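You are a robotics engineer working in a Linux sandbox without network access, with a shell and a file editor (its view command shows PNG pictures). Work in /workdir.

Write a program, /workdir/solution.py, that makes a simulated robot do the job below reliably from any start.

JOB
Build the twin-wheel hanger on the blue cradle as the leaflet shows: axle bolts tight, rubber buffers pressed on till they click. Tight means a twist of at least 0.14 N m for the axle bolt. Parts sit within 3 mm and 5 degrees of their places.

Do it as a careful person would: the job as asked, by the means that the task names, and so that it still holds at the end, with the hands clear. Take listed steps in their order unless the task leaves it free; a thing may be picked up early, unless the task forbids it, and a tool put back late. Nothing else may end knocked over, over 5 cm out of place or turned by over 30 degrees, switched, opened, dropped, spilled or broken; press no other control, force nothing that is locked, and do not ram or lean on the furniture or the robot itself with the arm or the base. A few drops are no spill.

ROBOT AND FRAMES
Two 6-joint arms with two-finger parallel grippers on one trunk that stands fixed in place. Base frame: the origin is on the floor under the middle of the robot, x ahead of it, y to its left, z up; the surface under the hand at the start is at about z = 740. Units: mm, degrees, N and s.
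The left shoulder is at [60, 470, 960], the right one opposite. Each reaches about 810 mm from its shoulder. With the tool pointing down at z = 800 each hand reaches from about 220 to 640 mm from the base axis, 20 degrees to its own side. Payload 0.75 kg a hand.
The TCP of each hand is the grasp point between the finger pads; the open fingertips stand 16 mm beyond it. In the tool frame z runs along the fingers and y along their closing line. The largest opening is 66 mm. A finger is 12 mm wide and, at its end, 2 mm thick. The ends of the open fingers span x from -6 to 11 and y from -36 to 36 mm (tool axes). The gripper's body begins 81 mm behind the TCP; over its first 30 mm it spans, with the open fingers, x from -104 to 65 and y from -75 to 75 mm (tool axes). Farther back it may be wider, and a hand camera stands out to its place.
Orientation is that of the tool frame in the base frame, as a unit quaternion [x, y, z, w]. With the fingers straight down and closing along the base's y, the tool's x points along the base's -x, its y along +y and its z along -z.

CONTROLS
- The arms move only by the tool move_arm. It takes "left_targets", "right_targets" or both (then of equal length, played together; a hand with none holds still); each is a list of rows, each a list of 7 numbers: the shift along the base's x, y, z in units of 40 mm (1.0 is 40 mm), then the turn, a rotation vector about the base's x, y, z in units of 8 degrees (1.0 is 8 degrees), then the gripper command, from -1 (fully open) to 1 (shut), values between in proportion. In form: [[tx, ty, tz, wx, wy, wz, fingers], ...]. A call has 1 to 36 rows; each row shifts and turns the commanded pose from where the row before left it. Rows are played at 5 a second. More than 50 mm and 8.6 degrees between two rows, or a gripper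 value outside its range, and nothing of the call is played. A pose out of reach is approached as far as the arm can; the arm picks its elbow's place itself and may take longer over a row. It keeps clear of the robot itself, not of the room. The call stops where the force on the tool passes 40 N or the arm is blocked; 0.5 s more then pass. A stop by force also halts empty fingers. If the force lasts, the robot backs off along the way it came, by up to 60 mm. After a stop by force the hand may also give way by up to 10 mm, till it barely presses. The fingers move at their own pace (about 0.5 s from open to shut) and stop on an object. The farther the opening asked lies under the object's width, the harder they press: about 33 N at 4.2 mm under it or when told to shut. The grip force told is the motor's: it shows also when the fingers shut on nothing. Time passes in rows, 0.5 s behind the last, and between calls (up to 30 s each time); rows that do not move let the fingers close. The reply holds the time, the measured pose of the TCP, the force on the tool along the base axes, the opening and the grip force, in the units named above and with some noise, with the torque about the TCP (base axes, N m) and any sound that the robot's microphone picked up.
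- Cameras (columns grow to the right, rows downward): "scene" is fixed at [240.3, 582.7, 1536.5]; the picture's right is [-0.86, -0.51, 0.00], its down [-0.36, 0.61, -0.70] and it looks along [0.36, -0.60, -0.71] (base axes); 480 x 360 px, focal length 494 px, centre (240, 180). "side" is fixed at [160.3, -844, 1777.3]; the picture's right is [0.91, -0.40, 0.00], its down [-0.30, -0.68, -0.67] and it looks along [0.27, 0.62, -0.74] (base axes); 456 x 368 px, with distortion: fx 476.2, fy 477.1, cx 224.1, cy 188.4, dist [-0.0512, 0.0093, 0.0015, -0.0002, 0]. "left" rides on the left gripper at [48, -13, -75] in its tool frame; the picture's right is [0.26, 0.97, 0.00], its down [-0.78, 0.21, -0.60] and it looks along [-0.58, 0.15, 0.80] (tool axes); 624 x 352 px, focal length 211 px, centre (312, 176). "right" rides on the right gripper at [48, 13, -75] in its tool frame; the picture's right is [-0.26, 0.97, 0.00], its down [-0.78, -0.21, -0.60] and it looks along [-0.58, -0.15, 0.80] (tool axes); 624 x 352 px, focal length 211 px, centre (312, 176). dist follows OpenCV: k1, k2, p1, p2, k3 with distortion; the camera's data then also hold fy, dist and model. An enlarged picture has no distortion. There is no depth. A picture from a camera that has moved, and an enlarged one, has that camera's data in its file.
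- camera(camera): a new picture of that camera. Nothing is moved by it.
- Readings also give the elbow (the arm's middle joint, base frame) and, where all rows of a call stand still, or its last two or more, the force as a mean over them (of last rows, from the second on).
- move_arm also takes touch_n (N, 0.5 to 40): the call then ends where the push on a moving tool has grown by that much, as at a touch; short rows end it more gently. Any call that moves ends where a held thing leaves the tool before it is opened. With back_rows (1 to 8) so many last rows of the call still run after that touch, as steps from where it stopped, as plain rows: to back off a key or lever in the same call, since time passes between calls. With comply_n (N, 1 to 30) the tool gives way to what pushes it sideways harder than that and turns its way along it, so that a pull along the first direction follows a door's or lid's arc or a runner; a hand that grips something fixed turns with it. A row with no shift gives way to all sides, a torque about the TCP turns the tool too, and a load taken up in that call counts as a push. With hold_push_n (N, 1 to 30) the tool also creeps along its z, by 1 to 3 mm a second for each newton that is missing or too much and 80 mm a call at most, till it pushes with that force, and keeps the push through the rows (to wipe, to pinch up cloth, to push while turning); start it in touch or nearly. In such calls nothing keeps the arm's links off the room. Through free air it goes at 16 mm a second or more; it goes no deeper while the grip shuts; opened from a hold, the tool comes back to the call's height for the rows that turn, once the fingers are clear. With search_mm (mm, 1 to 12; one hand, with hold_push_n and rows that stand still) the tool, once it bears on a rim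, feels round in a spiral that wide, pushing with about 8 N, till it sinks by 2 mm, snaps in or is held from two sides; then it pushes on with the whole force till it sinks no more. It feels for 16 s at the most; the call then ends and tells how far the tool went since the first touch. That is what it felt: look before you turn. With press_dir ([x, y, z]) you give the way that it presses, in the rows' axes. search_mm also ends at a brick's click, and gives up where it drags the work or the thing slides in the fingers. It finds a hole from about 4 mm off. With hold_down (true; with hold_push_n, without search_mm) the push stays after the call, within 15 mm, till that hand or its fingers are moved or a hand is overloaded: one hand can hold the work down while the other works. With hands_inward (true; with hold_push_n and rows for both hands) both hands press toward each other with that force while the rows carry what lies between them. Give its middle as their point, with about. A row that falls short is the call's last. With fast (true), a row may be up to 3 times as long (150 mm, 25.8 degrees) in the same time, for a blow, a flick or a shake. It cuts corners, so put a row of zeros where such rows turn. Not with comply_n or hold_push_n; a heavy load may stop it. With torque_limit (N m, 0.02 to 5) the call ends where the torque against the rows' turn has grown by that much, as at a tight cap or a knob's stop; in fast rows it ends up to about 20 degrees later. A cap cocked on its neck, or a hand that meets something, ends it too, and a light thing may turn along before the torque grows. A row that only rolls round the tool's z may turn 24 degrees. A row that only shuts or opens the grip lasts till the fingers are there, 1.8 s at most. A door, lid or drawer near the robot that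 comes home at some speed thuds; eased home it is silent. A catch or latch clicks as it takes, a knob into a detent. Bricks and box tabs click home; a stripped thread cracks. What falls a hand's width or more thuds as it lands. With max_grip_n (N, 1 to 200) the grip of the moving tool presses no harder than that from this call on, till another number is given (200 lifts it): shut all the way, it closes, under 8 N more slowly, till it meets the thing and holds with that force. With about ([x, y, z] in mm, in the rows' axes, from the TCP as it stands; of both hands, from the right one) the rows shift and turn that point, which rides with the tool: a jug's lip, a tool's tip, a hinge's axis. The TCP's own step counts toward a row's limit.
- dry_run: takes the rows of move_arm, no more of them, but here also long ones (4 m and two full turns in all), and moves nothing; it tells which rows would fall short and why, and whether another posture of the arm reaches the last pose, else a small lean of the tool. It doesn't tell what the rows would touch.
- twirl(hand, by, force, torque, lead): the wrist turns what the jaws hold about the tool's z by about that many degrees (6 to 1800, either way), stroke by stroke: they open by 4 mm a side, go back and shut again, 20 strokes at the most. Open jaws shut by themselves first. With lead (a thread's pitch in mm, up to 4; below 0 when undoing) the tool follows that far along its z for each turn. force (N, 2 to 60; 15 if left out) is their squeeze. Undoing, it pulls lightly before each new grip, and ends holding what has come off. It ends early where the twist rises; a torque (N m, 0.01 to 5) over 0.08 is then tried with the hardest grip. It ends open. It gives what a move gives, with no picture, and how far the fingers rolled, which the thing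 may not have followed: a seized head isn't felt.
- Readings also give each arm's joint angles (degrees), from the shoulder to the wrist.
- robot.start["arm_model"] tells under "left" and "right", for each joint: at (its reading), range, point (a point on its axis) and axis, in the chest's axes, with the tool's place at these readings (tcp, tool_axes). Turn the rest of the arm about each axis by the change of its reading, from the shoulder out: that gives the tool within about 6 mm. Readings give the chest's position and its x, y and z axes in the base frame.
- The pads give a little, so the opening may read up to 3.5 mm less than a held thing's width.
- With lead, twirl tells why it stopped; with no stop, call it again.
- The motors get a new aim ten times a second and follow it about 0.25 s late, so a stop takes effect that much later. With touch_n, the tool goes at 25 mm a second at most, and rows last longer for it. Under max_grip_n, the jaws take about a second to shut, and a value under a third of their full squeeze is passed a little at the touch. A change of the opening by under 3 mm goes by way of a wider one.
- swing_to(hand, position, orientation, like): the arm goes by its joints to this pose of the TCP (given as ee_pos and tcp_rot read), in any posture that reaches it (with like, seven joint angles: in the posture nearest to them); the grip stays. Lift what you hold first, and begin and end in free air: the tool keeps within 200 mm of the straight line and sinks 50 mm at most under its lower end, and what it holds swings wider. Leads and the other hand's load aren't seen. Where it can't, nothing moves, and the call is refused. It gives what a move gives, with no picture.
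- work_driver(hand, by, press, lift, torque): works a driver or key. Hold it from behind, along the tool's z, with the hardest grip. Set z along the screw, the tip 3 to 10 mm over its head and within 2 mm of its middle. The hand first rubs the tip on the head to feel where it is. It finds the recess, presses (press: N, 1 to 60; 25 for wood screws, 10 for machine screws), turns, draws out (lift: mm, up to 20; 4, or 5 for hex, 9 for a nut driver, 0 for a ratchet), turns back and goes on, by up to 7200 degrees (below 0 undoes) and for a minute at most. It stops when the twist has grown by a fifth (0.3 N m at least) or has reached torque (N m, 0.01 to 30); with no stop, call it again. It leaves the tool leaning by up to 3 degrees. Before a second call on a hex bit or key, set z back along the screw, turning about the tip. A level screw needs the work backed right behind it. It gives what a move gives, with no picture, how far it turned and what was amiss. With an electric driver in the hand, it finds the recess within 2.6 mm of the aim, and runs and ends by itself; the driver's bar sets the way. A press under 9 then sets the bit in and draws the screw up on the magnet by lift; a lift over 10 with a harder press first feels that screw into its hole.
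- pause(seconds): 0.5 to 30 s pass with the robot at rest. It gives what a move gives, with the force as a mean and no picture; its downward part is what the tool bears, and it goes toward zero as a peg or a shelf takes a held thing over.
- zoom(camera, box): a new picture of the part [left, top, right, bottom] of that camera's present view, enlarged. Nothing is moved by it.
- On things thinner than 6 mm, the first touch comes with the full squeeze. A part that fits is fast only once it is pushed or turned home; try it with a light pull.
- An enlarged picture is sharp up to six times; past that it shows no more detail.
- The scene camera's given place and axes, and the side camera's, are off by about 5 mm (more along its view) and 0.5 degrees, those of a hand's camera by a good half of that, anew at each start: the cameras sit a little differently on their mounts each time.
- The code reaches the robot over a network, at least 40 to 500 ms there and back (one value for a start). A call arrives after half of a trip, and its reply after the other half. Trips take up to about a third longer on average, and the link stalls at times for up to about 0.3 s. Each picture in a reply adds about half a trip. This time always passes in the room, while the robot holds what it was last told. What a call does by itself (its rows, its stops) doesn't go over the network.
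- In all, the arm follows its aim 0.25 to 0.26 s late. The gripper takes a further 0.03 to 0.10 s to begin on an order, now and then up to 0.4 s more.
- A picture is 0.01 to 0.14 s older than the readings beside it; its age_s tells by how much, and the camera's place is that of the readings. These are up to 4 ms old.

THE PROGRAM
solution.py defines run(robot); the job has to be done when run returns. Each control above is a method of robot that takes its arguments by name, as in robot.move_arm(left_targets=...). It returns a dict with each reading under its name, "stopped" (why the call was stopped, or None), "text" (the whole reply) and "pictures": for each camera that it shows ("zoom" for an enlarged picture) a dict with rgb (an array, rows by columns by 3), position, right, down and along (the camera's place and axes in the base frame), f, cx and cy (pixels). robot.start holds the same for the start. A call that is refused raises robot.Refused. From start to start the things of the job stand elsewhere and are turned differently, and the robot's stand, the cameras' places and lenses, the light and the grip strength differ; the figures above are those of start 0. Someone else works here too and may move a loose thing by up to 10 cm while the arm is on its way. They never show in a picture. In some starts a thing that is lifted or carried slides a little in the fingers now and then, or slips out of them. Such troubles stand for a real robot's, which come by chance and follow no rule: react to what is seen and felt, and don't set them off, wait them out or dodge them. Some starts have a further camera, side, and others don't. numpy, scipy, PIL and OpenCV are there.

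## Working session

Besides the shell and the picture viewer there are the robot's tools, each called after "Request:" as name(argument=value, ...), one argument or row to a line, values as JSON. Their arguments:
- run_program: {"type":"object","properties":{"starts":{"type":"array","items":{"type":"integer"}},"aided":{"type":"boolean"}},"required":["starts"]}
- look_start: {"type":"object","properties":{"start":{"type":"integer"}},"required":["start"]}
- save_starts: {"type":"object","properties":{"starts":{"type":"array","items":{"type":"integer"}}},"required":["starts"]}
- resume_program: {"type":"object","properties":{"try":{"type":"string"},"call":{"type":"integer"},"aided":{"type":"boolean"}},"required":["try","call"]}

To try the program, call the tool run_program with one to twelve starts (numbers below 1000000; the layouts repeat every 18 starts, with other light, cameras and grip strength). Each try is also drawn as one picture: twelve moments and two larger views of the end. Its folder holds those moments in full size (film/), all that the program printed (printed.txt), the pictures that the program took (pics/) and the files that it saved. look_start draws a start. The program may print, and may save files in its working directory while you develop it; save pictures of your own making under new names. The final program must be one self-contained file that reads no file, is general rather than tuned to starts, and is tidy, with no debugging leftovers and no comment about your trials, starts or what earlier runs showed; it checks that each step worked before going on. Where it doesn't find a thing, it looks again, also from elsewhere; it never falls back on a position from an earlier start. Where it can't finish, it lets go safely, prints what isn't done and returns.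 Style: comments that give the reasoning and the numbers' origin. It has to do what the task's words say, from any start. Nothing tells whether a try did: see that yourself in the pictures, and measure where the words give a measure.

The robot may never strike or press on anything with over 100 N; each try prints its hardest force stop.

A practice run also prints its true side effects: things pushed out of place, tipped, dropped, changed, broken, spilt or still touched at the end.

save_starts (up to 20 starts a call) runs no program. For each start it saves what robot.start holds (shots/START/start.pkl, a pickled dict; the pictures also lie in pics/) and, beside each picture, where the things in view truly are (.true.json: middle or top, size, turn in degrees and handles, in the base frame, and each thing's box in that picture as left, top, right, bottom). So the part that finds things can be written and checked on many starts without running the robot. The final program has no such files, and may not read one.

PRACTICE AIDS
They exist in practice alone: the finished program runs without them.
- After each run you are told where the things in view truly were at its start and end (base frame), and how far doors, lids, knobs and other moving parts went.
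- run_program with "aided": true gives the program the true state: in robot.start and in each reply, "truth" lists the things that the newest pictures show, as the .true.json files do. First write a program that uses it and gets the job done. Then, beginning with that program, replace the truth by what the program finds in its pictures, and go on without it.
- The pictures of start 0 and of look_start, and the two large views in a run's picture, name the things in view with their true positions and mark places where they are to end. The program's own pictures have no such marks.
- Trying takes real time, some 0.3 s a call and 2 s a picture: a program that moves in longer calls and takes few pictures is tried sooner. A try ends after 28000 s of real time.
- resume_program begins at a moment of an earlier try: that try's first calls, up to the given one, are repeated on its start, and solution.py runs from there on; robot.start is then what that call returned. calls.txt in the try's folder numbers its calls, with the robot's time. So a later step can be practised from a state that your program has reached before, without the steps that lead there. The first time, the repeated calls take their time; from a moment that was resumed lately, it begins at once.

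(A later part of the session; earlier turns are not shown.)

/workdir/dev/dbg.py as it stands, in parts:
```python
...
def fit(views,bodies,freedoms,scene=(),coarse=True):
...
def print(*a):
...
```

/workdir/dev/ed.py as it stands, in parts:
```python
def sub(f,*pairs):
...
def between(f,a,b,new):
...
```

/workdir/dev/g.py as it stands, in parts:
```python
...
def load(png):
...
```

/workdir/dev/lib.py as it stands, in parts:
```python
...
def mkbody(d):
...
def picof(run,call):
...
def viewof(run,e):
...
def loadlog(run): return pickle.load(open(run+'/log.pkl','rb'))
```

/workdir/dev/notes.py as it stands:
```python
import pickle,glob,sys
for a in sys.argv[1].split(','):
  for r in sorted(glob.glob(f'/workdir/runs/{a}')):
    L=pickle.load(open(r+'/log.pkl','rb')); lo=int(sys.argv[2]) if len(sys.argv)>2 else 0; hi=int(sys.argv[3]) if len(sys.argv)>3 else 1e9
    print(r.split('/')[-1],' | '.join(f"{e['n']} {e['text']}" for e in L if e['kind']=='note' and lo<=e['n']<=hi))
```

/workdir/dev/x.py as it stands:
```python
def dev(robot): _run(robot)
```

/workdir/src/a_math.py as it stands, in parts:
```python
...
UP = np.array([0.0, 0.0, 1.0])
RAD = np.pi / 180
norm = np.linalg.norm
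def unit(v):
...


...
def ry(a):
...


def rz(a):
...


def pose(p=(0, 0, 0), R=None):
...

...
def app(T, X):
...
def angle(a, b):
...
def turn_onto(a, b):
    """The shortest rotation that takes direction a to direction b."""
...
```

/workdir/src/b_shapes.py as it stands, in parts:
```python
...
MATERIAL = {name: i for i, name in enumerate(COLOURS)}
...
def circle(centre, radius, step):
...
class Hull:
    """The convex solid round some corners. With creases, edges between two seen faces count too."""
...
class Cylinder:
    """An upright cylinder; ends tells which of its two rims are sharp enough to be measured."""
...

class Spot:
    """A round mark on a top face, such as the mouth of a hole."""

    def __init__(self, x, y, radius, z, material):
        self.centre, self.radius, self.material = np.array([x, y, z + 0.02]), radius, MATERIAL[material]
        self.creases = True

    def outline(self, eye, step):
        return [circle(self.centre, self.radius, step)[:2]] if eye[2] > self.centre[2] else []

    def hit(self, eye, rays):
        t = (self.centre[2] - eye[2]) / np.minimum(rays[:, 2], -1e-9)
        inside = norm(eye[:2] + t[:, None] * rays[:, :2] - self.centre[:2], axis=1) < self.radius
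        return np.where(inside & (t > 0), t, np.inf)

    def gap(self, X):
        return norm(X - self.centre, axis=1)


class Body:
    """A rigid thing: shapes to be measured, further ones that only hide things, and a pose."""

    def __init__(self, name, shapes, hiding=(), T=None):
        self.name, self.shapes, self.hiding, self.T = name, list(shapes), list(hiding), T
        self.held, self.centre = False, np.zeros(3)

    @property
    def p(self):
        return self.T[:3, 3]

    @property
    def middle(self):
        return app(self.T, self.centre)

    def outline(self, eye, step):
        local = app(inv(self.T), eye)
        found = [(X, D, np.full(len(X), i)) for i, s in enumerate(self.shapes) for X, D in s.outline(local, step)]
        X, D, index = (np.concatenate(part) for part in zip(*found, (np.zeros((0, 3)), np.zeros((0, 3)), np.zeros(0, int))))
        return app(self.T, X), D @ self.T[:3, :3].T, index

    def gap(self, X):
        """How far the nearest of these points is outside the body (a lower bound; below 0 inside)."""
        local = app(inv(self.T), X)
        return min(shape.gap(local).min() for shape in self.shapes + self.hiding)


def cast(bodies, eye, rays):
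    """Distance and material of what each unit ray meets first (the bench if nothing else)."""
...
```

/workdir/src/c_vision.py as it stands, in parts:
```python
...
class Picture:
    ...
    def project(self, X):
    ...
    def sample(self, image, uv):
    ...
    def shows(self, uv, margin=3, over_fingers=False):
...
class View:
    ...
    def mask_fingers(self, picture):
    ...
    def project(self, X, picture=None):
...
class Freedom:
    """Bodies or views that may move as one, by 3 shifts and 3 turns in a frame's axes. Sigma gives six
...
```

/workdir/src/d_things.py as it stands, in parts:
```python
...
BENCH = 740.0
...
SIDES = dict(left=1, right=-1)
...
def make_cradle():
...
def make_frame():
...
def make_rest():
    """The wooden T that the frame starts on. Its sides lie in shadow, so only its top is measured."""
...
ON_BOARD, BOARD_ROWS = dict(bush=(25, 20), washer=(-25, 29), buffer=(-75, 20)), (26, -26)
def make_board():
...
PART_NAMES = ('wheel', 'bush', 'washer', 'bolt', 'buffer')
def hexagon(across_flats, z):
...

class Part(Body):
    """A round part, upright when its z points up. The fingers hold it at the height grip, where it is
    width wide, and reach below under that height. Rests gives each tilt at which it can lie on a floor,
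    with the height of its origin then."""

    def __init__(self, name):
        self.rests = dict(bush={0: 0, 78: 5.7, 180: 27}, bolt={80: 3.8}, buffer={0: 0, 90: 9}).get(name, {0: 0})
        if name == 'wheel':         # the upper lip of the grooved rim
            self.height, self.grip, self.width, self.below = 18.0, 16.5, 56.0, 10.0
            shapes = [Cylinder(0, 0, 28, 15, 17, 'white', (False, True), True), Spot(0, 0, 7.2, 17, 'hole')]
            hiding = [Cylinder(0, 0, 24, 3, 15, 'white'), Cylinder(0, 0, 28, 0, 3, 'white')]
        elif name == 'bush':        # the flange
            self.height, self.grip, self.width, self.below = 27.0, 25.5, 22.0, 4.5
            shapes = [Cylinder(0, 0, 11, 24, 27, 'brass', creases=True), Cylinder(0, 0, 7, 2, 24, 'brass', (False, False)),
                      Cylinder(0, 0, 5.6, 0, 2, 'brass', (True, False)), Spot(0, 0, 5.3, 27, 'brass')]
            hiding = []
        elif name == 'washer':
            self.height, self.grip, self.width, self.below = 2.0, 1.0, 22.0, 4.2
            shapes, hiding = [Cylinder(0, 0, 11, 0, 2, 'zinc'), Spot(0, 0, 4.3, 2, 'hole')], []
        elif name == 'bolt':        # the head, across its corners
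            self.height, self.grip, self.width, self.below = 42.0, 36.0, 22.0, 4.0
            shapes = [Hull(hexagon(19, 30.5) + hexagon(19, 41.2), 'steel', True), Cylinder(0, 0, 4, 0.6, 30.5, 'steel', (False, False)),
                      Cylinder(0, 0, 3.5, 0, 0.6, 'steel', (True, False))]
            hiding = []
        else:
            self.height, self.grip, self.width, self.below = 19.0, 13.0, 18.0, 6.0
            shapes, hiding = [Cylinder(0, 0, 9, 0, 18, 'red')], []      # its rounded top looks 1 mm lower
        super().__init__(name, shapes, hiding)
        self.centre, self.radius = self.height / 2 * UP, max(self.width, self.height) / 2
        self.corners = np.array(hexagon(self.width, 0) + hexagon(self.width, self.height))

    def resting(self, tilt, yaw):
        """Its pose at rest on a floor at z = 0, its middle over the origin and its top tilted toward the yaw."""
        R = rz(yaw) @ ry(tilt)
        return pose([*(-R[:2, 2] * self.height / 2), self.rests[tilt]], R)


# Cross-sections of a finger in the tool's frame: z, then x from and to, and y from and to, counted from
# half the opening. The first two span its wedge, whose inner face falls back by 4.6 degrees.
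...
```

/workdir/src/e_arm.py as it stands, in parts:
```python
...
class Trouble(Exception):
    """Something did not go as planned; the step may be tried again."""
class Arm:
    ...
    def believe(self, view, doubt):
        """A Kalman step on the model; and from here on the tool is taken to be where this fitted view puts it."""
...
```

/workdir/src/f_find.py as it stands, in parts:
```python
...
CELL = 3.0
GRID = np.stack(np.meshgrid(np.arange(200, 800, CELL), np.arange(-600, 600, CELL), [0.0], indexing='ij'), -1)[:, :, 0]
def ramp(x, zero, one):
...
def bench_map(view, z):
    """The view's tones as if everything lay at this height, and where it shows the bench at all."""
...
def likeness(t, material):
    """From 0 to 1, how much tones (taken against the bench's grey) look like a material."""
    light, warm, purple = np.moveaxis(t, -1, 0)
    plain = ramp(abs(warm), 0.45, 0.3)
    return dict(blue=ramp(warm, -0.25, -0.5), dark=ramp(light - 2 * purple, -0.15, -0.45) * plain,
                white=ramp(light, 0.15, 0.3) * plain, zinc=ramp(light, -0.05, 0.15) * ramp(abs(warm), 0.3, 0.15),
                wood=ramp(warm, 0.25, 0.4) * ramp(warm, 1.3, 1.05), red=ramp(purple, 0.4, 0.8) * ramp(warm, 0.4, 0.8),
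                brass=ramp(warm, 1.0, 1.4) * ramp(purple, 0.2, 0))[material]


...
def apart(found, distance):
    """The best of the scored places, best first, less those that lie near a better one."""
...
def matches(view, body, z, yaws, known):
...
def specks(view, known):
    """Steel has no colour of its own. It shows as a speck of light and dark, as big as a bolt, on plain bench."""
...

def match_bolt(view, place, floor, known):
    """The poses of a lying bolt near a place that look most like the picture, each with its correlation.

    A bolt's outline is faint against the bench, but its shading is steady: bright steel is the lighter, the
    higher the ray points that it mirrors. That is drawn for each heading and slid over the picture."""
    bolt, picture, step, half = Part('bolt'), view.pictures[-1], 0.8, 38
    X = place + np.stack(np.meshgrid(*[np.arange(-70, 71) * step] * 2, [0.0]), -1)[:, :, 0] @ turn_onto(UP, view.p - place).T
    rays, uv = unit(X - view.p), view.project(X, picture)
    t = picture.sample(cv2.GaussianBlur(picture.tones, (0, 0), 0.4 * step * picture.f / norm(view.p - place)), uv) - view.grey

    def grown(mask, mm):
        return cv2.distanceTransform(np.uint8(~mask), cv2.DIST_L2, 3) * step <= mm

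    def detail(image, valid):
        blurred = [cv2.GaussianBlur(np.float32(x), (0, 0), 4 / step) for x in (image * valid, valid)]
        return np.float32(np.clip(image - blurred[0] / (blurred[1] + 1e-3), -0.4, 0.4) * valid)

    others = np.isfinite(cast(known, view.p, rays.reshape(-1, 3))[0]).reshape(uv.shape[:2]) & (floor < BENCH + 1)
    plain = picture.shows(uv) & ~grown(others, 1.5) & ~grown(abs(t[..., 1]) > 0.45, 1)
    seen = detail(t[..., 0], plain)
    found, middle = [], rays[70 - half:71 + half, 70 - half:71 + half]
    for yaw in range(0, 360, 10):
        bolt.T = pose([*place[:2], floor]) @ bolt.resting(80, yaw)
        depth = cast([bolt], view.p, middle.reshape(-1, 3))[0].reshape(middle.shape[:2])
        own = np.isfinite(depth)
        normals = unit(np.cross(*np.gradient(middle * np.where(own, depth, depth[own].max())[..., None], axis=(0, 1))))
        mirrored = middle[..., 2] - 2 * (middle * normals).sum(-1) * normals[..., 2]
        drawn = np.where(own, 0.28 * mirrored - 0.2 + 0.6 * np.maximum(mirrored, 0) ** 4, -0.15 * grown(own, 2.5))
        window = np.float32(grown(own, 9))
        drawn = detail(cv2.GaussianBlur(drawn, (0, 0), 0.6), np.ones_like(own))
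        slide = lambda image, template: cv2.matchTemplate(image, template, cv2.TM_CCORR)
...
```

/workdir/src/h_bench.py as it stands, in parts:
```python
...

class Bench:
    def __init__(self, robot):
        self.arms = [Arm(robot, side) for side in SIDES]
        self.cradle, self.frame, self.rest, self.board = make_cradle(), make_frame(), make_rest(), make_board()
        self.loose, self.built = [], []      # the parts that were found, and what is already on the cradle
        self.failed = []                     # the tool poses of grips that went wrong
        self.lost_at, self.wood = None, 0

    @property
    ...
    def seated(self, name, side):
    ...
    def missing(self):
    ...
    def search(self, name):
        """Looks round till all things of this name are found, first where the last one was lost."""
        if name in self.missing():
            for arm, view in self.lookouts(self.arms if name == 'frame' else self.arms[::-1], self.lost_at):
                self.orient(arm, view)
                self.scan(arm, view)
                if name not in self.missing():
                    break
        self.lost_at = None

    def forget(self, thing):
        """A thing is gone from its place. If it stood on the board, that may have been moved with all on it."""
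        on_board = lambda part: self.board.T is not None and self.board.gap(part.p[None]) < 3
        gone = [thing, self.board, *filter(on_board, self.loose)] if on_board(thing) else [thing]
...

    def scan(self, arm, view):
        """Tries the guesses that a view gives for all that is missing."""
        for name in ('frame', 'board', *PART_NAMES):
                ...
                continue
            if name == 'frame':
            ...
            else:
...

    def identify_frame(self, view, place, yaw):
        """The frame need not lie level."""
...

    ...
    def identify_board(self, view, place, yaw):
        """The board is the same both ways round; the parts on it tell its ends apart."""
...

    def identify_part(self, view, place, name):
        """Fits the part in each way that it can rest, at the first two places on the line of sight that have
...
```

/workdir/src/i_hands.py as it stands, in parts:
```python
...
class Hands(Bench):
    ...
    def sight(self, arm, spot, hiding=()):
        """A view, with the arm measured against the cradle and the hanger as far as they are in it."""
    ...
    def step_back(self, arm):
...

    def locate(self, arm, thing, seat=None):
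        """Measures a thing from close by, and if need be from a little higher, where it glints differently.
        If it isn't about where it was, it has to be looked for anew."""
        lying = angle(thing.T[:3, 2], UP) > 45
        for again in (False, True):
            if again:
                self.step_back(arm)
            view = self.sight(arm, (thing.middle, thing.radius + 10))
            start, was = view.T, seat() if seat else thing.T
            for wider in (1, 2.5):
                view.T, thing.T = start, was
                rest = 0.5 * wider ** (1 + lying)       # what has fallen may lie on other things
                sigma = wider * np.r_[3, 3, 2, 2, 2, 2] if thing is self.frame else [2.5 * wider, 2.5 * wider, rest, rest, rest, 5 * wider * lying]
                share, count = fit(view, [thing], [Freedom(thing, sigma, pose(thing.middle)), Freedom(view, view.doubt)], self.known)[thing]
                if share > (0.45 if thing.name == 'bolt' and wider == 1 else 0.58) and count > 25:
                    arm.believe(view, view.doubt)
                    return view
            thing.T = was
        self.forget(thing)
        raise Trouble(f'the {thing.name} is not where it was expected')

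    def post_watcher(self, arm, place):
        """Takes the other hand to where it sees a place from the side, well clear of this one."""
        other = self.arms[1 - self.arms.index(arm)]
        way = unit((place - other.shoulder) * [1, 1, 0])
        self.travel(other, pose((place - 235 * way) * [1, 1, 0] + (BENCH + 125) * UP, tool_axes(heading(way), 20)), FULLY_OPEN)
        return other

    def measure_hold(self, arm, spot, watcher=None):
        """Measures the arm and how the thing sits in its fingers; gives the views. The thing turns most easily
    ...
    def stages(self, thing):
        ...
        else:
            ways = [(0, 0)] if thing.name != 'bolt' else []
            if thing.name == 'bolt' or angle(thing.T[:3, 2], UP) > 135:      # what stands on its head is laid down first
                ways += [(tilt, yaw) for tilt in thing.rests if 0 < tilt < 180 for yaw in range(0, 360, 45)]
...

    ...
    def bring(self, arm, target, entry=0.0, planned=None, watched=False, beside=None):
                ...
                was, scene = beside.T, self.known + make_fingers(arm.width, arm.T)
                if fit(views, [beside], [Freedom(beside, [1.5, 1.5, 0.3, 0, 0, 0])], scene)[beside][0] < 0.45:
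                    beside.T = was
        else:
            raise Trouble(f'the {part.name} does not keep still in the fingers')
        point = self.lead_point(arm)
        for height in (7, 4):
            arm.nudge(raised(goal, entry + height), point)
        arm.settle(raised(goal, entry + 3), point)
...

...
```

```bash
cd /workdir && python3 - <<'E'
import pickle
L=pickle.load(open('runs/029_start193/log.pkl','rb'))
T=[e for e in L if e['kind']=='truth']
for t in T[-1]['truth']: print({k:v for k,v in t.items()})
E
python3 dev/notes.py '029_start19[367],029_start18[1249]' 200 | cut -c1-1500
```

```text
{'name': 'hanger frame', 'centre': [487.0, 1.0, 770.0], 'size': [236.0, 163.0, 28.0], 'yaw': -90.0, 'tilt': 0, 'foot_top_z': [756.0, 783.0]}
{'name': 'nylon wheel', 'centre': [377.0, -31.0, 757.0], 'size': [56.0, 56.0, 18.0], 'yaw': 157.0, 'tilt': 161, 'foot_top_z': [737.0, 778.0]}
{'name': 'brass bush', 'centre': [515.0, -208.0, 773.0], 'size': [22.0, 22.0, 27.0], 'yaw': -74.0, 'tilt': 0, 'foot_top_z': [760.0, 787.0]}
{'name': 'axle washer', 'centre': [467.0, -222.0, 770.0], 'size': [22.0, 22.0, 2.0], 'yaw': -74.0, 'tilt': 0, 'foot_top_z': [769.0, 771.0]}
{'name': 'nylon wheel', 'centre': [536.0, 50.0, 769.0], 'size': [56.0, 56.0, 18.0], 'yaw': 19.0, 'tilt': 0, 'foot_top_z': [760.0, 778.0]}
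{'name': 'brass bush', 'centre': [530.0, -258.0, 773.0], 'size': [22.0, 22.0, 27.0], 'yaw': -74.0, 'tilt': 0, 'foot_top_z': [760.0, 787.0]}
{'name': 'axle washer', 'centre': [482.0, -272.0, 770.0], 'size': [22.0, 22.0, 2.0], 'yaw': -74.0, 'tilt': 0, 'foot_top_z': [769.0, 771.0]}
{'name': 'axle bolt', 'centre': [555.0, -147.0, 747.0], 'size': [22.0, 19.0, 42.0], 'yaw': -153.0, 'tilt': 80, 'foot_top_z': [734.0, 761.0]}
{'name': 'rubber buffer', 'centre': [419.0, -236.0, 769.0], 'size': [18.0, 18.0, 19.0], 'yaw': -74.0, 'tilt': 0, 'foot_top_z': [760.0, 779.0]}
{'name': 'axle bolt', 'centre': [595.0, 49.0, 747.0], 'size': [22.0, 19.0, 42.0], 'yaw': 158.0, 'tilt': 80, 'foot_top_z': [734.0, 761.0]}
{'name': 'rubber buffer', 'centre': [434.0, -285.0, 769.0], 'size': [18.0, 18.0, 19.0], 'yaw': -74.0, 'tilt': 0, 'foot_top_z': [760.0, 779.0]}
{'name': 'coil spring', 'centre': [345.0, -430.0, 751.0], 'size': [46.0, 22.0, 22.0], 'yaw': -95.0, 'tilt': 0, 'foot_top_z': [740.0, 762.0]}
{'name': 'anti-jump disc', 'centre': [345.0, 530.0, 749.0], 'size': [34.0, 34.0, 18.0], 'yaw': -90.0, 'tilt': 0, 'foot_top_z': [740.0, 758.0]}
{'name': 'anti-jump disc', 'centre': [360.0, 450.0, 749.0], 'size': [34.0, 34.0, 18.0], 'yaw': -90.0, 'tilt': 0, 'foot_top_z': [740.0, 758.0]}
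{'name': 'nylon guide', 'centre': [425.0, -455.0, 753.0], 'size': [12.0, 26.0, 26.0], 'yaw': -98.0, 'tilt': 0, 'foot_top_z': [740.0, 766.0]}
{'name': 'nylon guide', 'centre': [435.0, -395.0, 753.0], 'size': [12.0, 26.0, 26.0], 'yaw': -84.0, 'tilt': 0, 'foot_top_z': [740.0, 766.0]}
029_start193 246 wheel r (-40, 'top') 6.4  | 279 !! slide in the left wheel: the right arm was stopped in row 7 (right hand): the force on the tool passed its limit at 47 N (the readings are from after the stop); the commanded pose is now the measured one | 346 wheel l (-25, 'top') 1.7  | 370 wheel off [ 0.8 -0.6  0.2] | 427 !! slide in the right wheel: no wheel is to be found | 489 !! slide in the right wheel: no wheel is to be found | 554 !! slide in the right wheel: no wheel is to be found | 620 !! slide in the right wheel: no wheel is to be found | 681 !! slide in the right wheel: no wheel is to be found | 743 !! slide in the right wheel: no wheel is to be found | 805 !! slide in the right wheel: no wheel is to be found | 814 !! Not done: slide in the right wheel; put in the left bush; put in the right bush; lay on the left washer; lay on the right washer; put in the left bolt; tighten the left bolt; put in the right bolt; tighten the right bolt; press on the left buffer; press on the right buffer
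029_start196 218 wheel off [ 0.6 -0.6  0.2] | 218 bush r (-30, 'top') 2.6  | 254 rim 0.5 [ -0.3  -1.3 -19.8] | 254 !! put in the left bush: the bush does not get over its hole | 297 stands bush 0.9 [ 0.2 -0.4  4.9] | 297 bush r (-35, 'top') 2.8  | 322 stands bush 0.89 [-0.  -1.2  4.4] | 322 bush r (-35, 'top') 2.9  | 338 stands bush 0.91 [ 0.5 -0.3  3.6] | 338 !! put in the left bush: the bush does not go down | 343 bush r (-35, 'top') 2.8  | 359 stands bush 0.93 [-0.1 -1.1  4.4] | 359 bush r (-35, 'top') 2.8  | 376 !! put in the left bush: the grip on the bush failed | 381 bush l (-35, 'top') 3.3  | 401 stands bush 0.96 [-0.2 -0.1  1.5] | 401 bush r (-15, 'top') 0.7  | 445 stands bush 0.97 [ 0.6 -0.2  1. ] | 445 washer r (-35, 'top') 4.2  | 460 DROP washer [482.4 -62.6 830.2] | 462 !! lay on the left washer: dropped on purpose | 469 washer l (-35, 'top') 8.1  | 484 !! lay on the left washer: the grip on the washer failed | 489 washer r (-35, 'top') 8.1  | 497 !! lay on the left washer: the washer is not where it was expected | 512 washer r (-35, 'top') 7.8  | 559 washer off [1.8 0.8 0.4] | 559 !! lay on the left washer: the washer is not in line with its bush | 583 washer off [-0.3 -0.2  0.3] | 583 washer r (-15, 'top') 0.7  | 614 washer off [1.5 0.3 0.4] | 614 bolt r (90, 'pinch') 11.8 stage | 631 DROP bolt [ 474.4 -155.3  824.1] | 633 !! put in the left bolt: dropped on purpose | 741 bolt r (-55, 'top') 6.1  | 795 bolt in [-0.9  1.5  0.7] | 799 stands bolt 0.66 [ 0.4 -0.6 
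029_start197 212 wheel r (-20, 'top') 5.8 stage | 242 wheel l (-20, 'top') 0.9  | 289 wheel off [ 0.5 -0.2  0.3] | 339 !! slide in the right wheel: no wheel is to be found | 396 !! slide in the right wheel: no wheel is to be found | 450 !! slide in the right wheel: no wheel is to be found | 506 !! slide in the right wheel: no wheel is to be found | 564 !! slide in the right wheel: no wheel is to be found | 619 !! slide in the right wheel: no wheel is to be found | 675 !! slide in the right wheel: no wheel is to be found | 684 !! Not done: slide in the right wheel; put in the left bush; put in the right bush; lay on the left washer; lay on the right washer; put in the left bolt; tighten the left bolt; put in the right bolt; tighten the right bolt; press on the left buffer; press on the right buffer
029_start181 221 rim -1.2 [ -0.8  -0.1 -18.8] | 226 stands bush 0.32 [0.3 0.2 9.4] | 229 stands bush 0.32 [-0.9 -0.3  8.8] | 229 !! put in the left bush: the bush does not stand in its hole | 242 bush l (25, 'top') 6.3  | 250 !! put in the left bush: the bush is not where it was expected | 262 bush l (25, 'top') 6.4  | 270 !! put in the left bush: the bush is not where it was expected | 282 bush l (25, 'top') 6.4  | 290 !! put in the left bush: the bush is not where it was expected | 302 bush l (25, 'top') 6.2  | 310 !! put in the left bush: the bush is not where it was expected | 322 bush l (25, 'top') 5.5  | 330 !! put in the left bush: the bush is not where it was expected | 343 bush l (25, 'top') 6.3  | 351 !! put in the left bush: the bush is not where it was expected | 351 !! print:2183 < run:2109 < dev:2214 < run:2188 RuntimeError: too many troubles
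029_start182 240 wheel off [ 0.9 -0.4  0.5] | 240 bush l (-40, 'top') 4.1  | 296 stands bush 0.91 [0.1 0.1 3.3] | 296 bush l (-10, 'top') 0.5  | 309 !! put in the left bush: the grip on the bush failed | 314 bush l (10, 'top') 0.9  | 333 stands bush 0.92 [ 0.3  0.3 -0.6] | 333 bush r (-40, 'top') 5.0  | 375 rim -1.9 [ -0.5   0.3 -13.9] | 380 stands bush 0.79 [ 0.1 -0.2  3.4] | 380 bush l (-30, 'top') 2.0  | 398 stands bush 0.92 [0.1 0.6 4.5] | 398 bush l (-25, 'top') 1.9  | 418 stands bush 0.93 [0.3 0.5 2.5] | 418 washer l (-30, 'flat') 8.6  | 434 !! lay on the left washer: the left arm was stopped in row 14 (left hand): the held thing left the tool; the commanded pose is now the measured one | 444 washer l (-25, 'flat') 7.7  | 484 washer off [-0.2  0.7  0.5] | 484 washer r (-40, 'flat') 10.2  | 526 washer off [0.5 0.2 0.2] | 526 bolt r (-100, 'shank') 11.1 stage | 548 bolt l (-50, 'top') 5.6  | 594 bolt in [-0.9  0.9  1.4] | 598 stands bolt 0.67 [0.6 0.3 3.7] | 598 turn l 10 0 1.4 | 602 stands bolt 0.65 [ 0.4 -0.4  2.9] | 697 tight 19 18.2 0.05 [0.09, 0.14, 0.23, 0.33, 0.44] 33.1 | 701 stands bolt 0.58 [-0.1  0.2  0.3] | 701 bolt r (-55, 'top') 9.2  | 764 bolt in [-12.1   7.9  -2.8] | 768 stands bolt 0.27 [-0.8 -0.2  2.8] | 771 stands bolt 0.2 [-0.9  0.   1.6] | 771 !! put in the right bolt: the bolt does not stand in its bush | 917 !! put in the right bolt: no bolt is to be found | 1054 !! put in the right bolt: no bolt is to be found | 1187 !! put in the right bolt: no bol
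029_start184 204 frame [ 0.6 -0.3 -0.2] [-0.1 -0.  -0.5] [ 0.6  0.5 -0.2] | 229 wheel l (-15, 'top') 0.9  | 273 wheel off [ 0.5 -0.2  0.3] | 273 wheel r (-20, 'top') 0.8  | 318 wheel off [0.8 0.5 0.3] | 318 bush r (-35, 'top') 3.3  | 362 rim 0.0 [ -0.   -0.1 -20.8] | 367 stands bush 0.31 [-0.  -0.1  8.8] | 370 stands bush 0.25 [0.7 0.8 0.7] | 370 !! put in the left bush: the bush does not stand in its hole | 395 bush r (-45, 'top') 10.8  | 402 !! put in the left bush: the bush is not where it was expected | 431 bush r (-50, 'top') 10.5  | 438 !! put in the left bush: the bush is not where it was expected | 467 bush r (-50, 'top') 11.8  | 474 !! put in the left bush: the bush is not where it was expected | 503 bush r (-50, 'top') 11.2  | 510 !! put in the left bush: the bush is not where it was expected | 539 bush r (-50, 'top') 11.0  | 546 !! put in the left bush: the bush is not where it was expected | 546 !! print:2183 < run:2109 < dev:2214 < run:2188 RuntimeError: too many troubles
029_start189 222 left 1.9 | 227 frame [-0.6  0.7 -0.1] [-0.1 -0.2  0.1] [-0.6  0.5 -0.5] | 246 wheel l (-15, 'top') 0.8  | 260 !! slide in the left wheel: the left arm was stopped in row 5 (left hand): the held thing left the tool; the commanded pose is now the measured one | 316 wheel r (-35, 'top') 2.9  | 320 !! slide in the left wheel: the right arm did not get where it was sent | 370 wheel r (-35, 'top') 3.2  | 375 !! slide in the left wheel: the right arm did not get where it was sent | 423 wheel r (-35, 'top') 2.9  | 428 !! slide in the left wheel: the right arm did not get where it was sent | 477 wheel r (-35, 'top') 3.2  | 482 !! slide in the left wheel: the right arm did not get where it was sent | 530 wheel r (-35, 'top') 2.9  | 535 !! slide in the left wheel: the right arm did not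 get where it was sent | 584 wheel r (-35, 'top') 3.2  | 589 !! slide in the left wheel: the right arm did not get where it was sent | 598 !! Not done: slide in the left wheel; slide in the right wheel; put in the left bush; put in the right bush; lay on the left washer; lay on the right washer; put in the left bolt; tighten the left bolt; put in the right bolt; tighten the right bolt; press on the left buffer; press on the right buffer
```

```bash
cd /workdir && cat > /tmp/w2.py <<'E'
exec(open('/workdir/dev/lib.py').read())
import collections
R=collections.defaultdict(list)
for run in sorted(glob.glob('/workdir/runs/02[69]_*')):
    L=loadlog(run); seen=set()
    for e in [e for e in L if e['kind']=='fit' and e['by'] in('orient',) and e['res'][0][0]>.8][:3]:
        v=viewof(run,e); S=[mkbody(d) for d in e['bodies']+e['scene']]; z=BENCH+18
        t,ok=bench_map(v,z); m=np.full(ok.shape,-1); m[ok]=cast(S,v.p,unit(GRID[ok]+z*UP-v.p))[1]
        for n in ('wood','blue','dark','white','red','brass'):
            k=cv2.erode(np.uint8(m==MATERIAL[n]),np.ones((3,3)))>0
            if k.sum()>3: R[n].append(np.percentile(t[k]-v.grey,[5,50,95],axis=0))
for n,a in R.items():
    a=np.array(a); print(n,len(a),'\n low',np.percentile(a[:,0],[5,50],axis=0).ravel(),'\n med',np.percentile(a[:,1],[0,50,100],axis=0).ravel(),'\n high',np.percentile(a[:,2],[50,95],axis=0).ravel())
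E
python3 /tmp/w2.py
```

```text
wood 52 
 low [-0.73  0.41 -0.13  0.03  0.44 -0.12] 
 med [-0.02  0.46 -0.12  0.14  0.5  -0.1   0.24  0.53 -0.08] 
 high [ 0.21  0.54 -0.07  0.29  0.56 -0.06]
blue 54 
 low [-0.35 -0.58 -0.04 -0.22 -0.56 -0.02] 
 med [-0.28 -0.54 -0.02 -0.12 -0.5   0.   -0.03 -0.45  0.02] 
 high [-0.08 -0.44  0.03  0.   -0.4   0.04]
dark 18 
 low [-1.56 -0.1   0.01 -1.01 -0.03  0.03] 
 med [-0.85 -0.03  0.06 -0.73 -0.    0.07 -0.39  0.01  0.08] 
 high [-0.61  0.03  0.1  -0.37  0.06  0.12]
white 6 
 low [-0.56  0.02 -0.64  0.06  0.09 -0.04] 
 med [ 0.21  0.02 -0.06  0.46  0.1  -0.02  0.6   0.13 -0.02] 
 high [ 0.49  0.14 -0.01  0.6   1.19 -0.01]
red 10 
 low [-1.46  1.13  0.57 -1.19  1.24  0.97] 
 med [-1.18  1.16  1.01 -0.58  1.28  1.05 -0.43  1.45  1.12] 
 high [-0.51  1.49  1.11 -0.4   1.55  1.15]
brass 8 
 low [-1.58  1.16 -0.98 -1.32  1.3  -0.91] 
 med [-0.55  1.36 -0.74 -0.45  1.44 -0.71 -0.15  1.51 -0.68] 
 high [-0.21  1.88 -0.52  0.11  1.98 -0.39]
```

```bash
cd /workdir && cat > /tmp/e3.py <<'E'
exec(open('/workdir/dev/ed.py').read())
between('b_shapes.py','class Spot:','class Body:','''class Spot:
    """A round mark, such as the mouth of a hole, on a face that looks up (1) or down (-1)."""

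    def __init__(self, x, y, radius, z, material, facing=1):
        self.centre, self.radius, self.material = np.array([x, y, z + 0.02 * facing]), radius, MATERIAL[material]
        self.facing, self.creases = facing, True

    def outline(self, eye, step):
        X, T, _ = circle(self.centre, self.radius, step)
        return [(X, self.facing * T)] if self.facing * (eye[2] - self.centre[2]) > 0 else []

    def hit(self, eye, rays):
        t = self.facing * (self.centre[2] - eye[2]) / np.minimum(self.facing * rays[:, 2], -1e-9)
        inside = norm(eye[:2] + t[:, None] * rays[:, :2] - self.centre[:2], axis=1) < self.radius
        return np.where(inside & (t > 0), t, np.inf)

    def gap(self, X):
        return norm(X - self.centre, axis=1)


''')
between('d_things.py','class Part(Body):','# Cross-sections of a finger','''class Part(Body):
    """A round part, upright when its z points up. The fingers hold it at the height grip, where it is
    width wide, and reach below under that height. Rests are the tilts at which it can lie on a floor."""

    def __init__(self, name):
        self.rests, hiding = dict(bush=(0, 79, 180), bolt=(80, 180), buffer=(0, 90, 180)).get(name, (0,)), []
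        if name == 'wheel':         # the upper lip of the grooved rim
            self.height, self.grip, self.width, self.below = 18.0, 16.5, 56.0, 10.0
            shapes = [Cylinder(0, 0, 28, 15, 17, 'white', (False, True), True), Spot(0, 0, 7.2, 17, 'hole')]
            hiding = [Cylinder(0, 0, 24, 3, 15, 'white'), Cylinder(0, 0, 28, 0, 3, 'white')]
        elif name == 'bush':        # the flange
            self.height, self.grip, self.width, self.below = 27.0, 25.5, 22.0, 4.5
            shapes = [Cylinder(0, 0, 11, 24, 27, 'brass', creases=True), Cylinder(0, 0, 7, 2, 24, 'brass', (False, False)),
                      Cylinder(0, 0, 5.6, 0, 2, 'brass', (True, False)), Spot(0, 0, 5.3, 27, 'brass')]
        elif name == 'washer':
            self.height, self.grip, self.width, self.below = 2.0, 1.0, 22.0, 4.2
            shapes = [Cylinder(0, 0, 11, 0, 2, 'zinc'), Spot(0, 0, 4.3, 2, 'hole')]
        elif name == 'bolt':        # the head, across its corners
            self.height, self.grip, self.width, self.below = 42.0, 36.0, 22.0, 4.0
            shapes = [Hull(hexagon(19, 30.5) + hexagon(19, 41.2), 'steel', True), Cylinder(0, 0, 4, 0.6, 30.5, 'steel', (False, False)),
                      Cylinder(0, 0, 3.5, 0, 0.6, 'steel', (True, False))]
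        else:       # closed and chamfered at its top, with a blind hole from below
            self.height, self.grip, self.width, self.below = 19.0, 13.0, 18.0, 6.0
            shapes = [Cylinder(0, 0, 9, 0, 17.5, 'red'), Cylinder(0, 0, 7, 17.5, 19, 'red', (False, True)), Spot(0, 0, 3.5, 0, 'hole', -1)]
        super().__init__(name, shapes, hiding)
        self.centre, self.radius = self.height / 2 * UP, max(self.width, self.height) / 2
        self.corners = np.array(hexagon(self.width, 0) + hexagon(self.width, self.height))
        self.rims = [(z, s.radius) for s in shapes + hiding if isinstance(s, Cylinder) for z in (s.z0, s.z1)] + [(41.2, 9.5)] * (name == 'bolt')

    def resting(self, tilt, yaw):
        """Its pose on a floor at z = 0, its middle over the origin and its top tilted toward the yaw."""
        R = rz(yaw) @ ry(tilt)
        return pose([*(-R[:2, 2] * self.height / 2), max(r * np.sin(tilt * RAD) - z * np.cos(tilt * RAD) for z, r in self.rims)], R)


''')
sub('f_find.py',"brass=ramp(warm, 1.0, 1.4) * ramp(purple, 0.2, 0))[material]","brass=ramp(purple, -0.2, -0.4) * ramp(warm, 0.15, 0.3))[material]",
"def match_bolt(view, place, floor, known):",'''def strays(view, known):
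    """On the cradle, the frame or the board, a bolt or a washer shows as a patch that lacks their colour."""
    z = BENCH + 22
    t, seen = bench_map(view, z)
    expected = np.full(seen.shape, -1)
    expected[seen] = cast(known, view.p, unit(GRID[seen] + z * UP - view.p))[1]
    odd = seen.copy()
    for name, material in MATERIAL.items():
        near = cv2.dilate(np.uint8(expected == material), np.ones((3, 3))) > 0
        odd &= ~(near & (likeness(t - view.grey, name) > 0.4 if name in ('blue', 'wood', 'dark') else True))
    _, _, boxes, middles = cv2.connectedComponentsWithStats(cv2.morphologyEx(np.uint8(odd), cv2.MORPH_OPEN, np.ones((2, 2))))
    return [(0.5, GRID[0, 0] + [CELL * (i - 0.5), CELL * (j - 0.5), z], 0)
            for area, (j, i) in zip(boxes[:, 4] * CELL ** 2, middles) if 70 < area < 1200]


def has_colour(view, part, known):
    """Tells if what shows of a part has its colour. The outline is not enough: a bush's flange has that of a washer."""
    picture, steps = view.pictures[-1], np.linspace(-part.radius, part.radius, 21)
    X = part.middle + np.array(list(product(steps, steps, [0]))) @ turn_onto(UP, view.p - part.middle).T
    rays, uv = unit(X - view.p), view.project(X, picture)
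    depth, material = cast([part], view.p, rays)
    seen = picture.shows(uv) & (material == part.shapes[0].material) & (depth < cast([b for b in known if b is not part], view.p, rays)[0] + 2)
    if seen.sum() < 10 or part.name == 'bolt':      # steel mirrors any colour
        return True
    _, warm, purple = np.median(picture.sample(picture.tones, uv[None, seen])[0] - view.grey, axis=0)
    return dict(bush=purple < -0.25, buffer=purple > 0.4).get(part.name, abs(purple) < 0.2 and abs(warm) < 0.33)


def match_bolt(view, place, known):''',
"    others = np.isfinite(cast(known, view.p, rays.reshape(-1, 3))[0]).reshape(uv.shape[:2]) & (floor < BENCH + 1)\n",
"    others = np.isfinite(cast(known, view.p, rays.reshape(-1, 3))[0]).reshape(uv.shape[:2])\n",
"pose([*place[:2], floor]) @ bolt.resting(80, yaw)","pose([*place[:2], BENCH]) @ bolt.resting(80, yaw)",
'"""The poses of a lying bolt near a place that look most like the picture, each with its correlation.','"""The poses of a bolt that lies on the bench near a place that look most like the picture, each with its correlation.')
between('h_bench.py',"    def scan(self, arm, view):","    def identify_frame(",'''    def scan(self, arm, view, names=('frame', 'board', *PART_NAMES)):
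        """Tries the guesses that a view gives for all that is missing, first those near where it was lost."""
        for name in names:
            if name not in self.missing() or (name in ON_BOARD and self.board.T is None):
                continue
            if name == 'frame':
                guesses = matches(view, self.frame, BENCH + 18, range(0, 360, 10), [])[:1]
            elif name == 'board':
                guesses = matches(view, self.board, BENCH + 20, range(-90, 90, 10), self.known)[:1]
            elif name == 'bolt':
                guesses = specks(view, self.known)[:8]
            else:
                alike = [part for part in self.built[1:] + self.loose if part.name == name or name in ('wheel', 'washer')]
                guesses = matches(view, Part(name), BENCH + 16, [0], alike + [self.board] * (name == 'wheel' and not self.built))[:4]
            if self.lost_at is not None and name in PART_NAMES:
                guesses = apart(guesses + (strays(view, self.known) if name in ('washer', 'bolt') else []), 12)
                guesses = sorted(guesses, key=lambda guess: norm(guess[1] - self.lost_at))[:8]
            for score, place, yaw in guesses:
                if name in self.missing() and (name == 'bolt' or score > 0.48 or self.lost_at is not None):
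                    close = copy(view)
                    close.pictures = view.pictures[:1]
                    arm.enlarge(close, place, 125 if name in ('frame', 'board') else 45)
                    if name == 'frame':
                        self.identify_frame(close, place, yaw)
                    elif name == 'board':
                        self.identify_board(close, place, yaw)
                    else:
                        self.identify_part(close, place, name)

''')
between('h_bench.py',"    def identify_part(self, view, place, name):",None,'''    def likely_poses(self, view, place, part):
        """Poses that put a part where this view shows a place, each with a bonus and how unsure its height and tilt are.

        It may have fallen into its seat. It may rest at one of the first two places on the line of sight that have
        a floor under them. Next to a step in the floor, or if it fell from a hand, it may lean any way."""
        def seen_at(floor, T):
            z = floor + app(T, part.centre)[2]
            return pose([*(view.p + (place - view.p) * (z - view.p[2]) / (place[2] - view.p[2]))[:2], floor]) @ T

        if self.built and part.name != 'bolt':
            for seat in (self.seat(part.name, side) for side in SIDES.values() if not self.seated(part.name, side)):
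                if norm(seen_at(seat[2, 3], part.resting(0, 0))[:3, 3] - seat[:3, 3]) < 15:
                    yield 0.05, 0.5, seat
        heights = BENCH + np.arange(60, -1, -1)
        line = np.array([seen_at(z + min(8 - part.height / 2, 0), np.eye(4))[:3, 3] for z in heights])
        stops = np.flatnonzero(np.diff(self.floor(line) > heights - 0.5, prepend=False))[:3:2]
        for floor in heights[stops]:
            if part.name == 'bolt' and floor == BENCH:      # here it has to match by its shading as well
                for likeness, T in match_bolt(view, seen_at(floor, part.resting(80, 0)) [:3, :] @ [*part.centre, 1], self.known):
                    yield likeness - 0.3, 0, T
            elif part.name == 'bolt':
                yield from ((0, 4, seen_at(floor, part.resting(80, yaw))) for yaw in range(0, 360, 20))
            else:
                yield from ((0, 0.5, seen_at(floor, part.resting(tilt, yaw))) for tilt in part.rests for yaw in spread_round(tilt))
        around = self.floor(line[stops[0]] + circle(0 * UP, part.radius + 3, 3)[0])
        if self.lost_at is not None and (np.ptp(around) > 1 or part.name in ('bush', 'buffer')):
            tilts = (20, 45, 75) if len(part.rests) == 1 else range(0, 181, 30)
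            for floor in {round(around.min()), heights[stops[0]]}:
                yield from ((-0.08, 10, seen_at(floor, part.resting(tilt, yaw))) for tilt in tilts for yaw in spread_round(tilt))

    def identify_part(self, view, place, name):
        """Takes the likely pose that fits best, if it fits well. A place where a closer look found nothing counts for less."""
        part, best = Part(name), (0, None)
        for bonus, unsure, part.T in self.likely_poses(view, place, part):
            if best[0] < 0.93 + bonus:
                aside, spin = (3.5, 12) if unsure else (1.2, 6)
                freedom = Freedom(part, [aside, aside, 1 + unsure / 3, unsure, unsure, spin], pose(part.middle))
                share, count = fit(view, [part], [freedom], self.known)[part]
                score = share + bonus - 0.1 * sum(norm(part.middle - other) < 12 for other in self.mistaken)
                if score > best[0] and count > (80 if name == 'bolt' else 30) and has_colour(view, part, self.known):
                    best = score, part.T
        score, part.T = best
        note('identify', name, place, round(score, 2), *([part.middle, round(angle(part.T[:3, 2], UP))] if score else []))
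        if score > 0.7 and all(norm(part.middle - other.middle) > 12 for other in self.loose + self.built[1:]):
            self.loose.append(part)
''')
sub('h_bench.py',"seen_at(floor, part.resting(80, 0)) [:3, :] @ [*part.centre, 1]","app(seen_at(floor, part.resting(80, 0)), part.centre)",
"        self.lost_at, self.wood = None, 0\n","        self.mistaken = []                   # the places where a closer look did not find what was expected\n        self.lost_at, self.wood = None, 0\n",
"""                if name not in self.missing():
                    break
        self.lost_at = None
""","""                if name not in self.missing():
                    break
            else:
                self.mistaken = []
                return
        self.lost_at = None
""",
"class Bench:",'''def spread_round(tilt):
    """Yaws that spread axes of this tilt about 30 degrees apart."""
    return np.linspace(0, 360, max(round(12 * np.sin(tilt * RAD) ** 0.7), 1), endpoint=False)


class Bench:''')
between('i_hands.py',"    def locate(self, arm, thing, seat=None):","    def post_watcher(",'''    def locate(self, arm, thing, seat=None):
        """Measures a thing from close by, and if need be from a little higher, where it glints differently.
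        If it isn't about where it was, it has to be looked for anew."""
        lying = 45 < angle(thing.T[:3, 2], UP) < 135
        for again in (False, True):
            if again:
                self.step_back(arm)
            view = self.sight(arm, (thing.middle, thing.radius + 10))
            start, was, options = view.T, seat() if seat else thing.T, []
            for wider, rest in ((1, [0.5, 0.5, 0.5]), (2.5, [3, 4, 4])):        # what has fallen may lie on other things
                view.T, thing.T = start, was
                sigma = wider * np.r_[3, 3, 2, 2, 2, 2] if thing is self.frame else [2.5 * wider, 2.5 * wider, *rest, 5 * wider * lying]
                share, count = fit(view, [thing], [Freedom(thing, sigma, pose(thing.middle)), Freedom(view, view.doubt)], self.known)[thing]
                if count > 25 and (thing is self.frame or has_colour(view, thing, self.known)):
                    options.append((share - 0.13 * (wider > 1 and thing.name == 'bolt') - 0.05 * (wider > 1), thing.T, view.T))
                    if share > (0.6 if thing.name in ('frame', 'bolt') else 0.8):
                        break
            share, thing.T, view.T = max(options, key=lambda option: option[0], default=(0, was, start))
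            if share > (0.45 if thing.name == 'bolt' else 0.58):
                arm.believe(view, view.doubt)
                return view
            thing.T, view.T = was, start
        self.forget(thing)
        if isinstance(thing, Part):
            self.scan(arm, view, [thing.name])
            self.mistaken.append(self.lost_at)
        raise Trouble(f'the {thing.name} is not where it was expected')

''')
sub('i_hands.py',"""                if fit(views, [beside], [Freedom(beside, [1.5, 1.5, 0.3, 0, 0, 0])], scene)[beside][0] < 0.45:
                    beside.T = was
""","""                if fit(views, [beside], [Freedom(beside, [1.5, 1.5, 0.3, 0, 0, 0])], scene)[beside][0] < 0.45:
                    beside.T = was
                if not has_colour(views[0], beside, scene):
                    self.built.remove(beside)
                    self.forget(beside)
                    raise Trouble(f'the {beside.name} is gone from its place')
""",
"            ways = [(0, 0)] if thing.name != 'bolt' else []\n","            ways = [(0, 0)] if thing.name != 'bolt' else []\n")
E
python3 /tmp/e3.py && python3 dev/build.py dbg.py x.py
cat > dev/srch.py <<'E'
# offline search: srch.py RUN name from to  -> replays the lookouts of a run with the zooms that exist
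exec(open('/workdir/dev/lib.py').read())
note=lambda *a:print('      ',*a)
run=glob.glob('/workdir/runs/'+sys.argv[1])[0]; name=sys.argv[2]; a,b=int(sys.argv[3]),int(sys.argv[4]); L=loadlog(run)
def bench(S):
    B=Bench.__new__(Bench); B.cradle,B.frame,B.rest,B.board=make_cradle(),make_frame(),make_rest(),make_board(); B.loose=[];B.built=[];B.mistaken=[]
    for d in S:
        if d['name'] in('cradle','frame','rest','board'): getattr(B,d['name']).T=d['T']
    B.built=[B.frame]
    for d in S:
        if d['name'] in PART_NAMES:
            p=mkbody(d); (B.built if any(norm(p.p-B.seat(p.name,s)[:3,3])<5 for s in(1,-1)) else B.loose).append(p)
    return B
class FakeArm:
    def enlarge(s,view,centre,radius):
        wide=view.pictures[0]; uv=view.project(centre); best=None
        for c in range(wide.call+1,wide.call+14):
            try: p=picof(run,c)
            except KeyError: break
            if p.f<wide.f*1.05: break
            u=view.project(centre,p); d=norm((u-p.size/2)/p.size)
            if d<0.25 and (best is None or d<best[0]): best=d,p
        if best: view.pictures.append(best[1]); view.mask_fingers(best[1])
        else: print('       (no zoom)')
tr=None
for e in L:
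    if e['kind']=='truth': tr=e['truth']
    if e['kind']=='fit' and e['by']=='orient' and a<=e['n']<=b:
        v=viewof(run,e); v.pictures[0].call=e['calls'][0]; B=bench(e['bodies']+e['scene']); B.lost_at=np.array([480,0,812.]); t0=time.time()
        print(e['n'],v.p,[(t['centre'],t['tilt']) for t in tr if name in t['name']],'known',[p.middle for p in B.loose+B.built if p.name==name])
        B.scan(FakeArm(),v,[name]); print('       time',round(time.time()-t0,1))
E
python3 dev/srch.py 029_start189 wheel 261 275; python3 dev/srch.py 029_start193 wheel 370 385;python3 dev/srch.py 029_start197 wheel 289 305
```

```text
268 [ 290.03  109.04 1076.52] [([435.0, 52.0, 769.0], 0), ([284.0, -297.0, 749.0], 0)] known [array([ 289.47, -294.42,  748.79])]
       (no zoom)
       identify wheel [452.  51. 756.] 0.98 [441.38  54.23 768.71] 0
       time 0.2
271 [ 288.67  -18.1  1083.1 ] [([435.0, 52.0, 769.0], 0), ([284.0, -297.0, 749.0], 0)] known [array([ 289.47, -294.42,  748.79])]
       (no zoom)
       identify wheel [452.  60. 756.] 1.0 [441.23  55.25 768.81] 0
       time 0.2
274 [ 369.92  111.66 1064.57] [([435.0, 52.0, 769.0], 0), ([284.0, -297.0, 749.0], 0)] known [array([ 289.47, -294.42,  748.79])]
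       (no zoom)
       identify wheel [446.  51. 756.] 1.0 [440.86  54.4  768.88] 0
       time 0.1
374 [ 364.06 -172.06 1070.38] [([377.0, -31.0, 757.0], 161), ([536.0, 50.0, 769.0], 0)] known [array([537.26,  32.47, 769.19])]
       (no zoom)
       identify wheel [377. -45. 756.] 0
       identify wheel [710. -54. 756.] 0.27 [715.02 -50.61 748.46] 0
       (no zoom)
       identify wheel [ 770. -192.  756.] 0.22 [ 778.34 -192.91  748.92] 0
       (no zoom)
       identify wheel [ 683. -555.  756.] 0.23 [ 687.1  -563.12  748.64] 0
       time 1.0
377 [ 284.97 -168.54 1078.02] [([377.0, -31.0, 757.0], 161), ([536.0, 50.0, 769.0], 0)] known [array([537.26,  32.47, 769.19])]
       (no zoom)
       identify wheel [377. -48. 756.] 0
       (no zoom)
       identify wheel [719. -51. 756.] 0.24 [728.26 -48.86 748.95] 0
       (no zoom)
       identify wheel [716.  93. 756.] 0.2 [722.59  96.49 748.34] 0
       (no zoom)
       identify wheel [776. 117. 756.] 0.15 [786.59 124.25 749.11] 0
       time 0.9
379 [ 433.45 -176.02 1060.7 ] [([377.0, -31.0, 757.0], 161), ([536.0, 50.0, 769.0], 0)] known [array([537.26,  32.47, 769.19])]
       identify wheel [713. -54. 756.] 0.23 [716.15 -48.28 748.52] 0
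       (no zoom)
       identify wheel [ 770. -192.  756.] 0.24 [ 776.7  -193.23  748.9 ] 0
       (no zoom)
       identify wheel [ 707. -468.  756.] 0.15 [ 715.31 -472.1   748.91] 0
       identify wheel [ 680. -555.  756.] 0.22 [ 687.24 -563.44  748.91] 0
       time 0.4
384 [ 366.1   259.58 1065.13] [([377.0, -31.0, 757.0], 161), ([536.0, 50.0, 769.0], 0)] known [array([537.26,  32.47, 769.19])]
       (no zoom)
       identify wheel [377. -63. 756.] 0.28 [384.63 -48.99 770.93] 66
       (no zoom)
       identify wheel [713.  66. 756.] 0.39 [717.58  61.87 748.54] 0
       identify wheel [698. 192. 756.] 0.22 [697.1  191.07 748.08] 0
       (no zoom)
       identify wheel [752. 195. 756.] 0.17 [759.06 192.59 748.82] 0
       time 0.9
293 [ 366.18 -171.01 1069.83] [([388.0, 69.0, 772.0], 7), ([486.0, 99.0, 769.0], 0)] known [array([483.12, 106.2 , 769.29])]
       (no zoom)
       identify wheel [389.  96. 756.] 0.92 [385.39  77.91 770.23] 6
       time 0.2
296 [ 287.51 -167.46 1080.01] [([388.0, 69.0, 772.0], 7), ([486.0, 99.0, 769.0], 0)] known [array([483.12, 106.2 , 769.29])]
       time 0.1
298 [ 436.19 -174.54 1058.86] [([388.0, 69.0, 772.0], 7), ([486.0, 99.0, 769.0], 0)] known [array([483.12, 106.2 , 769.29])]
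       (no zoom)
       identify wheel [ 656. -393.  756.] 0.14 [ 661.63 -397.72  749.  ] 0
       (no zoom)
       identify wheel [ 683. -408.  756.] 0.19 [ 687.12 -410.52  748.59] 0
       (no zoom)
       identify wheel [ 623. -474.  756.] 0.32 [ 630.22 -483.78  749.51] 0
       identify wheel [ 629. -555.  756.] 0.27 [ 632.84 -570.97  750.15] 0
       time 0.3
302 [ 364.57  264.18 1067.95] [([388.0, 69.0, 772.0], 7), ([486.0, 99.0, 769.0], 0)] known [array([483.12, 106.2 , 769.29])]
       (no zoom)
       identify wheel [392.  63. 756.] 0.92 [385.65  78.09 774.37] 7
       time 0.2
304 [ 287.75  259.21 1079.02] [([388.0, 69.0, 772.0], 7), ([486.0, 99.0, 769.0], 0)] known [array([483.12, 106.2 , 769.29])]
       (no zoom)
       identify wheel [650. 138. 756.] 0.24 [656.45 135.71 748.82] 0
       (no zoom)
       identify wheel [656. 177. 756.] 0.22 [662.53 174.06 748.82] 0
       (no zoom)
       identify wheel [671. 285. 756.] 0.17 [677.72 283.77 748.79] 0
       (no zoom)
       identify wheel [734. 288. 756.] 0.2 [742.08 286.41 748.76] 0
       time 0.3
```

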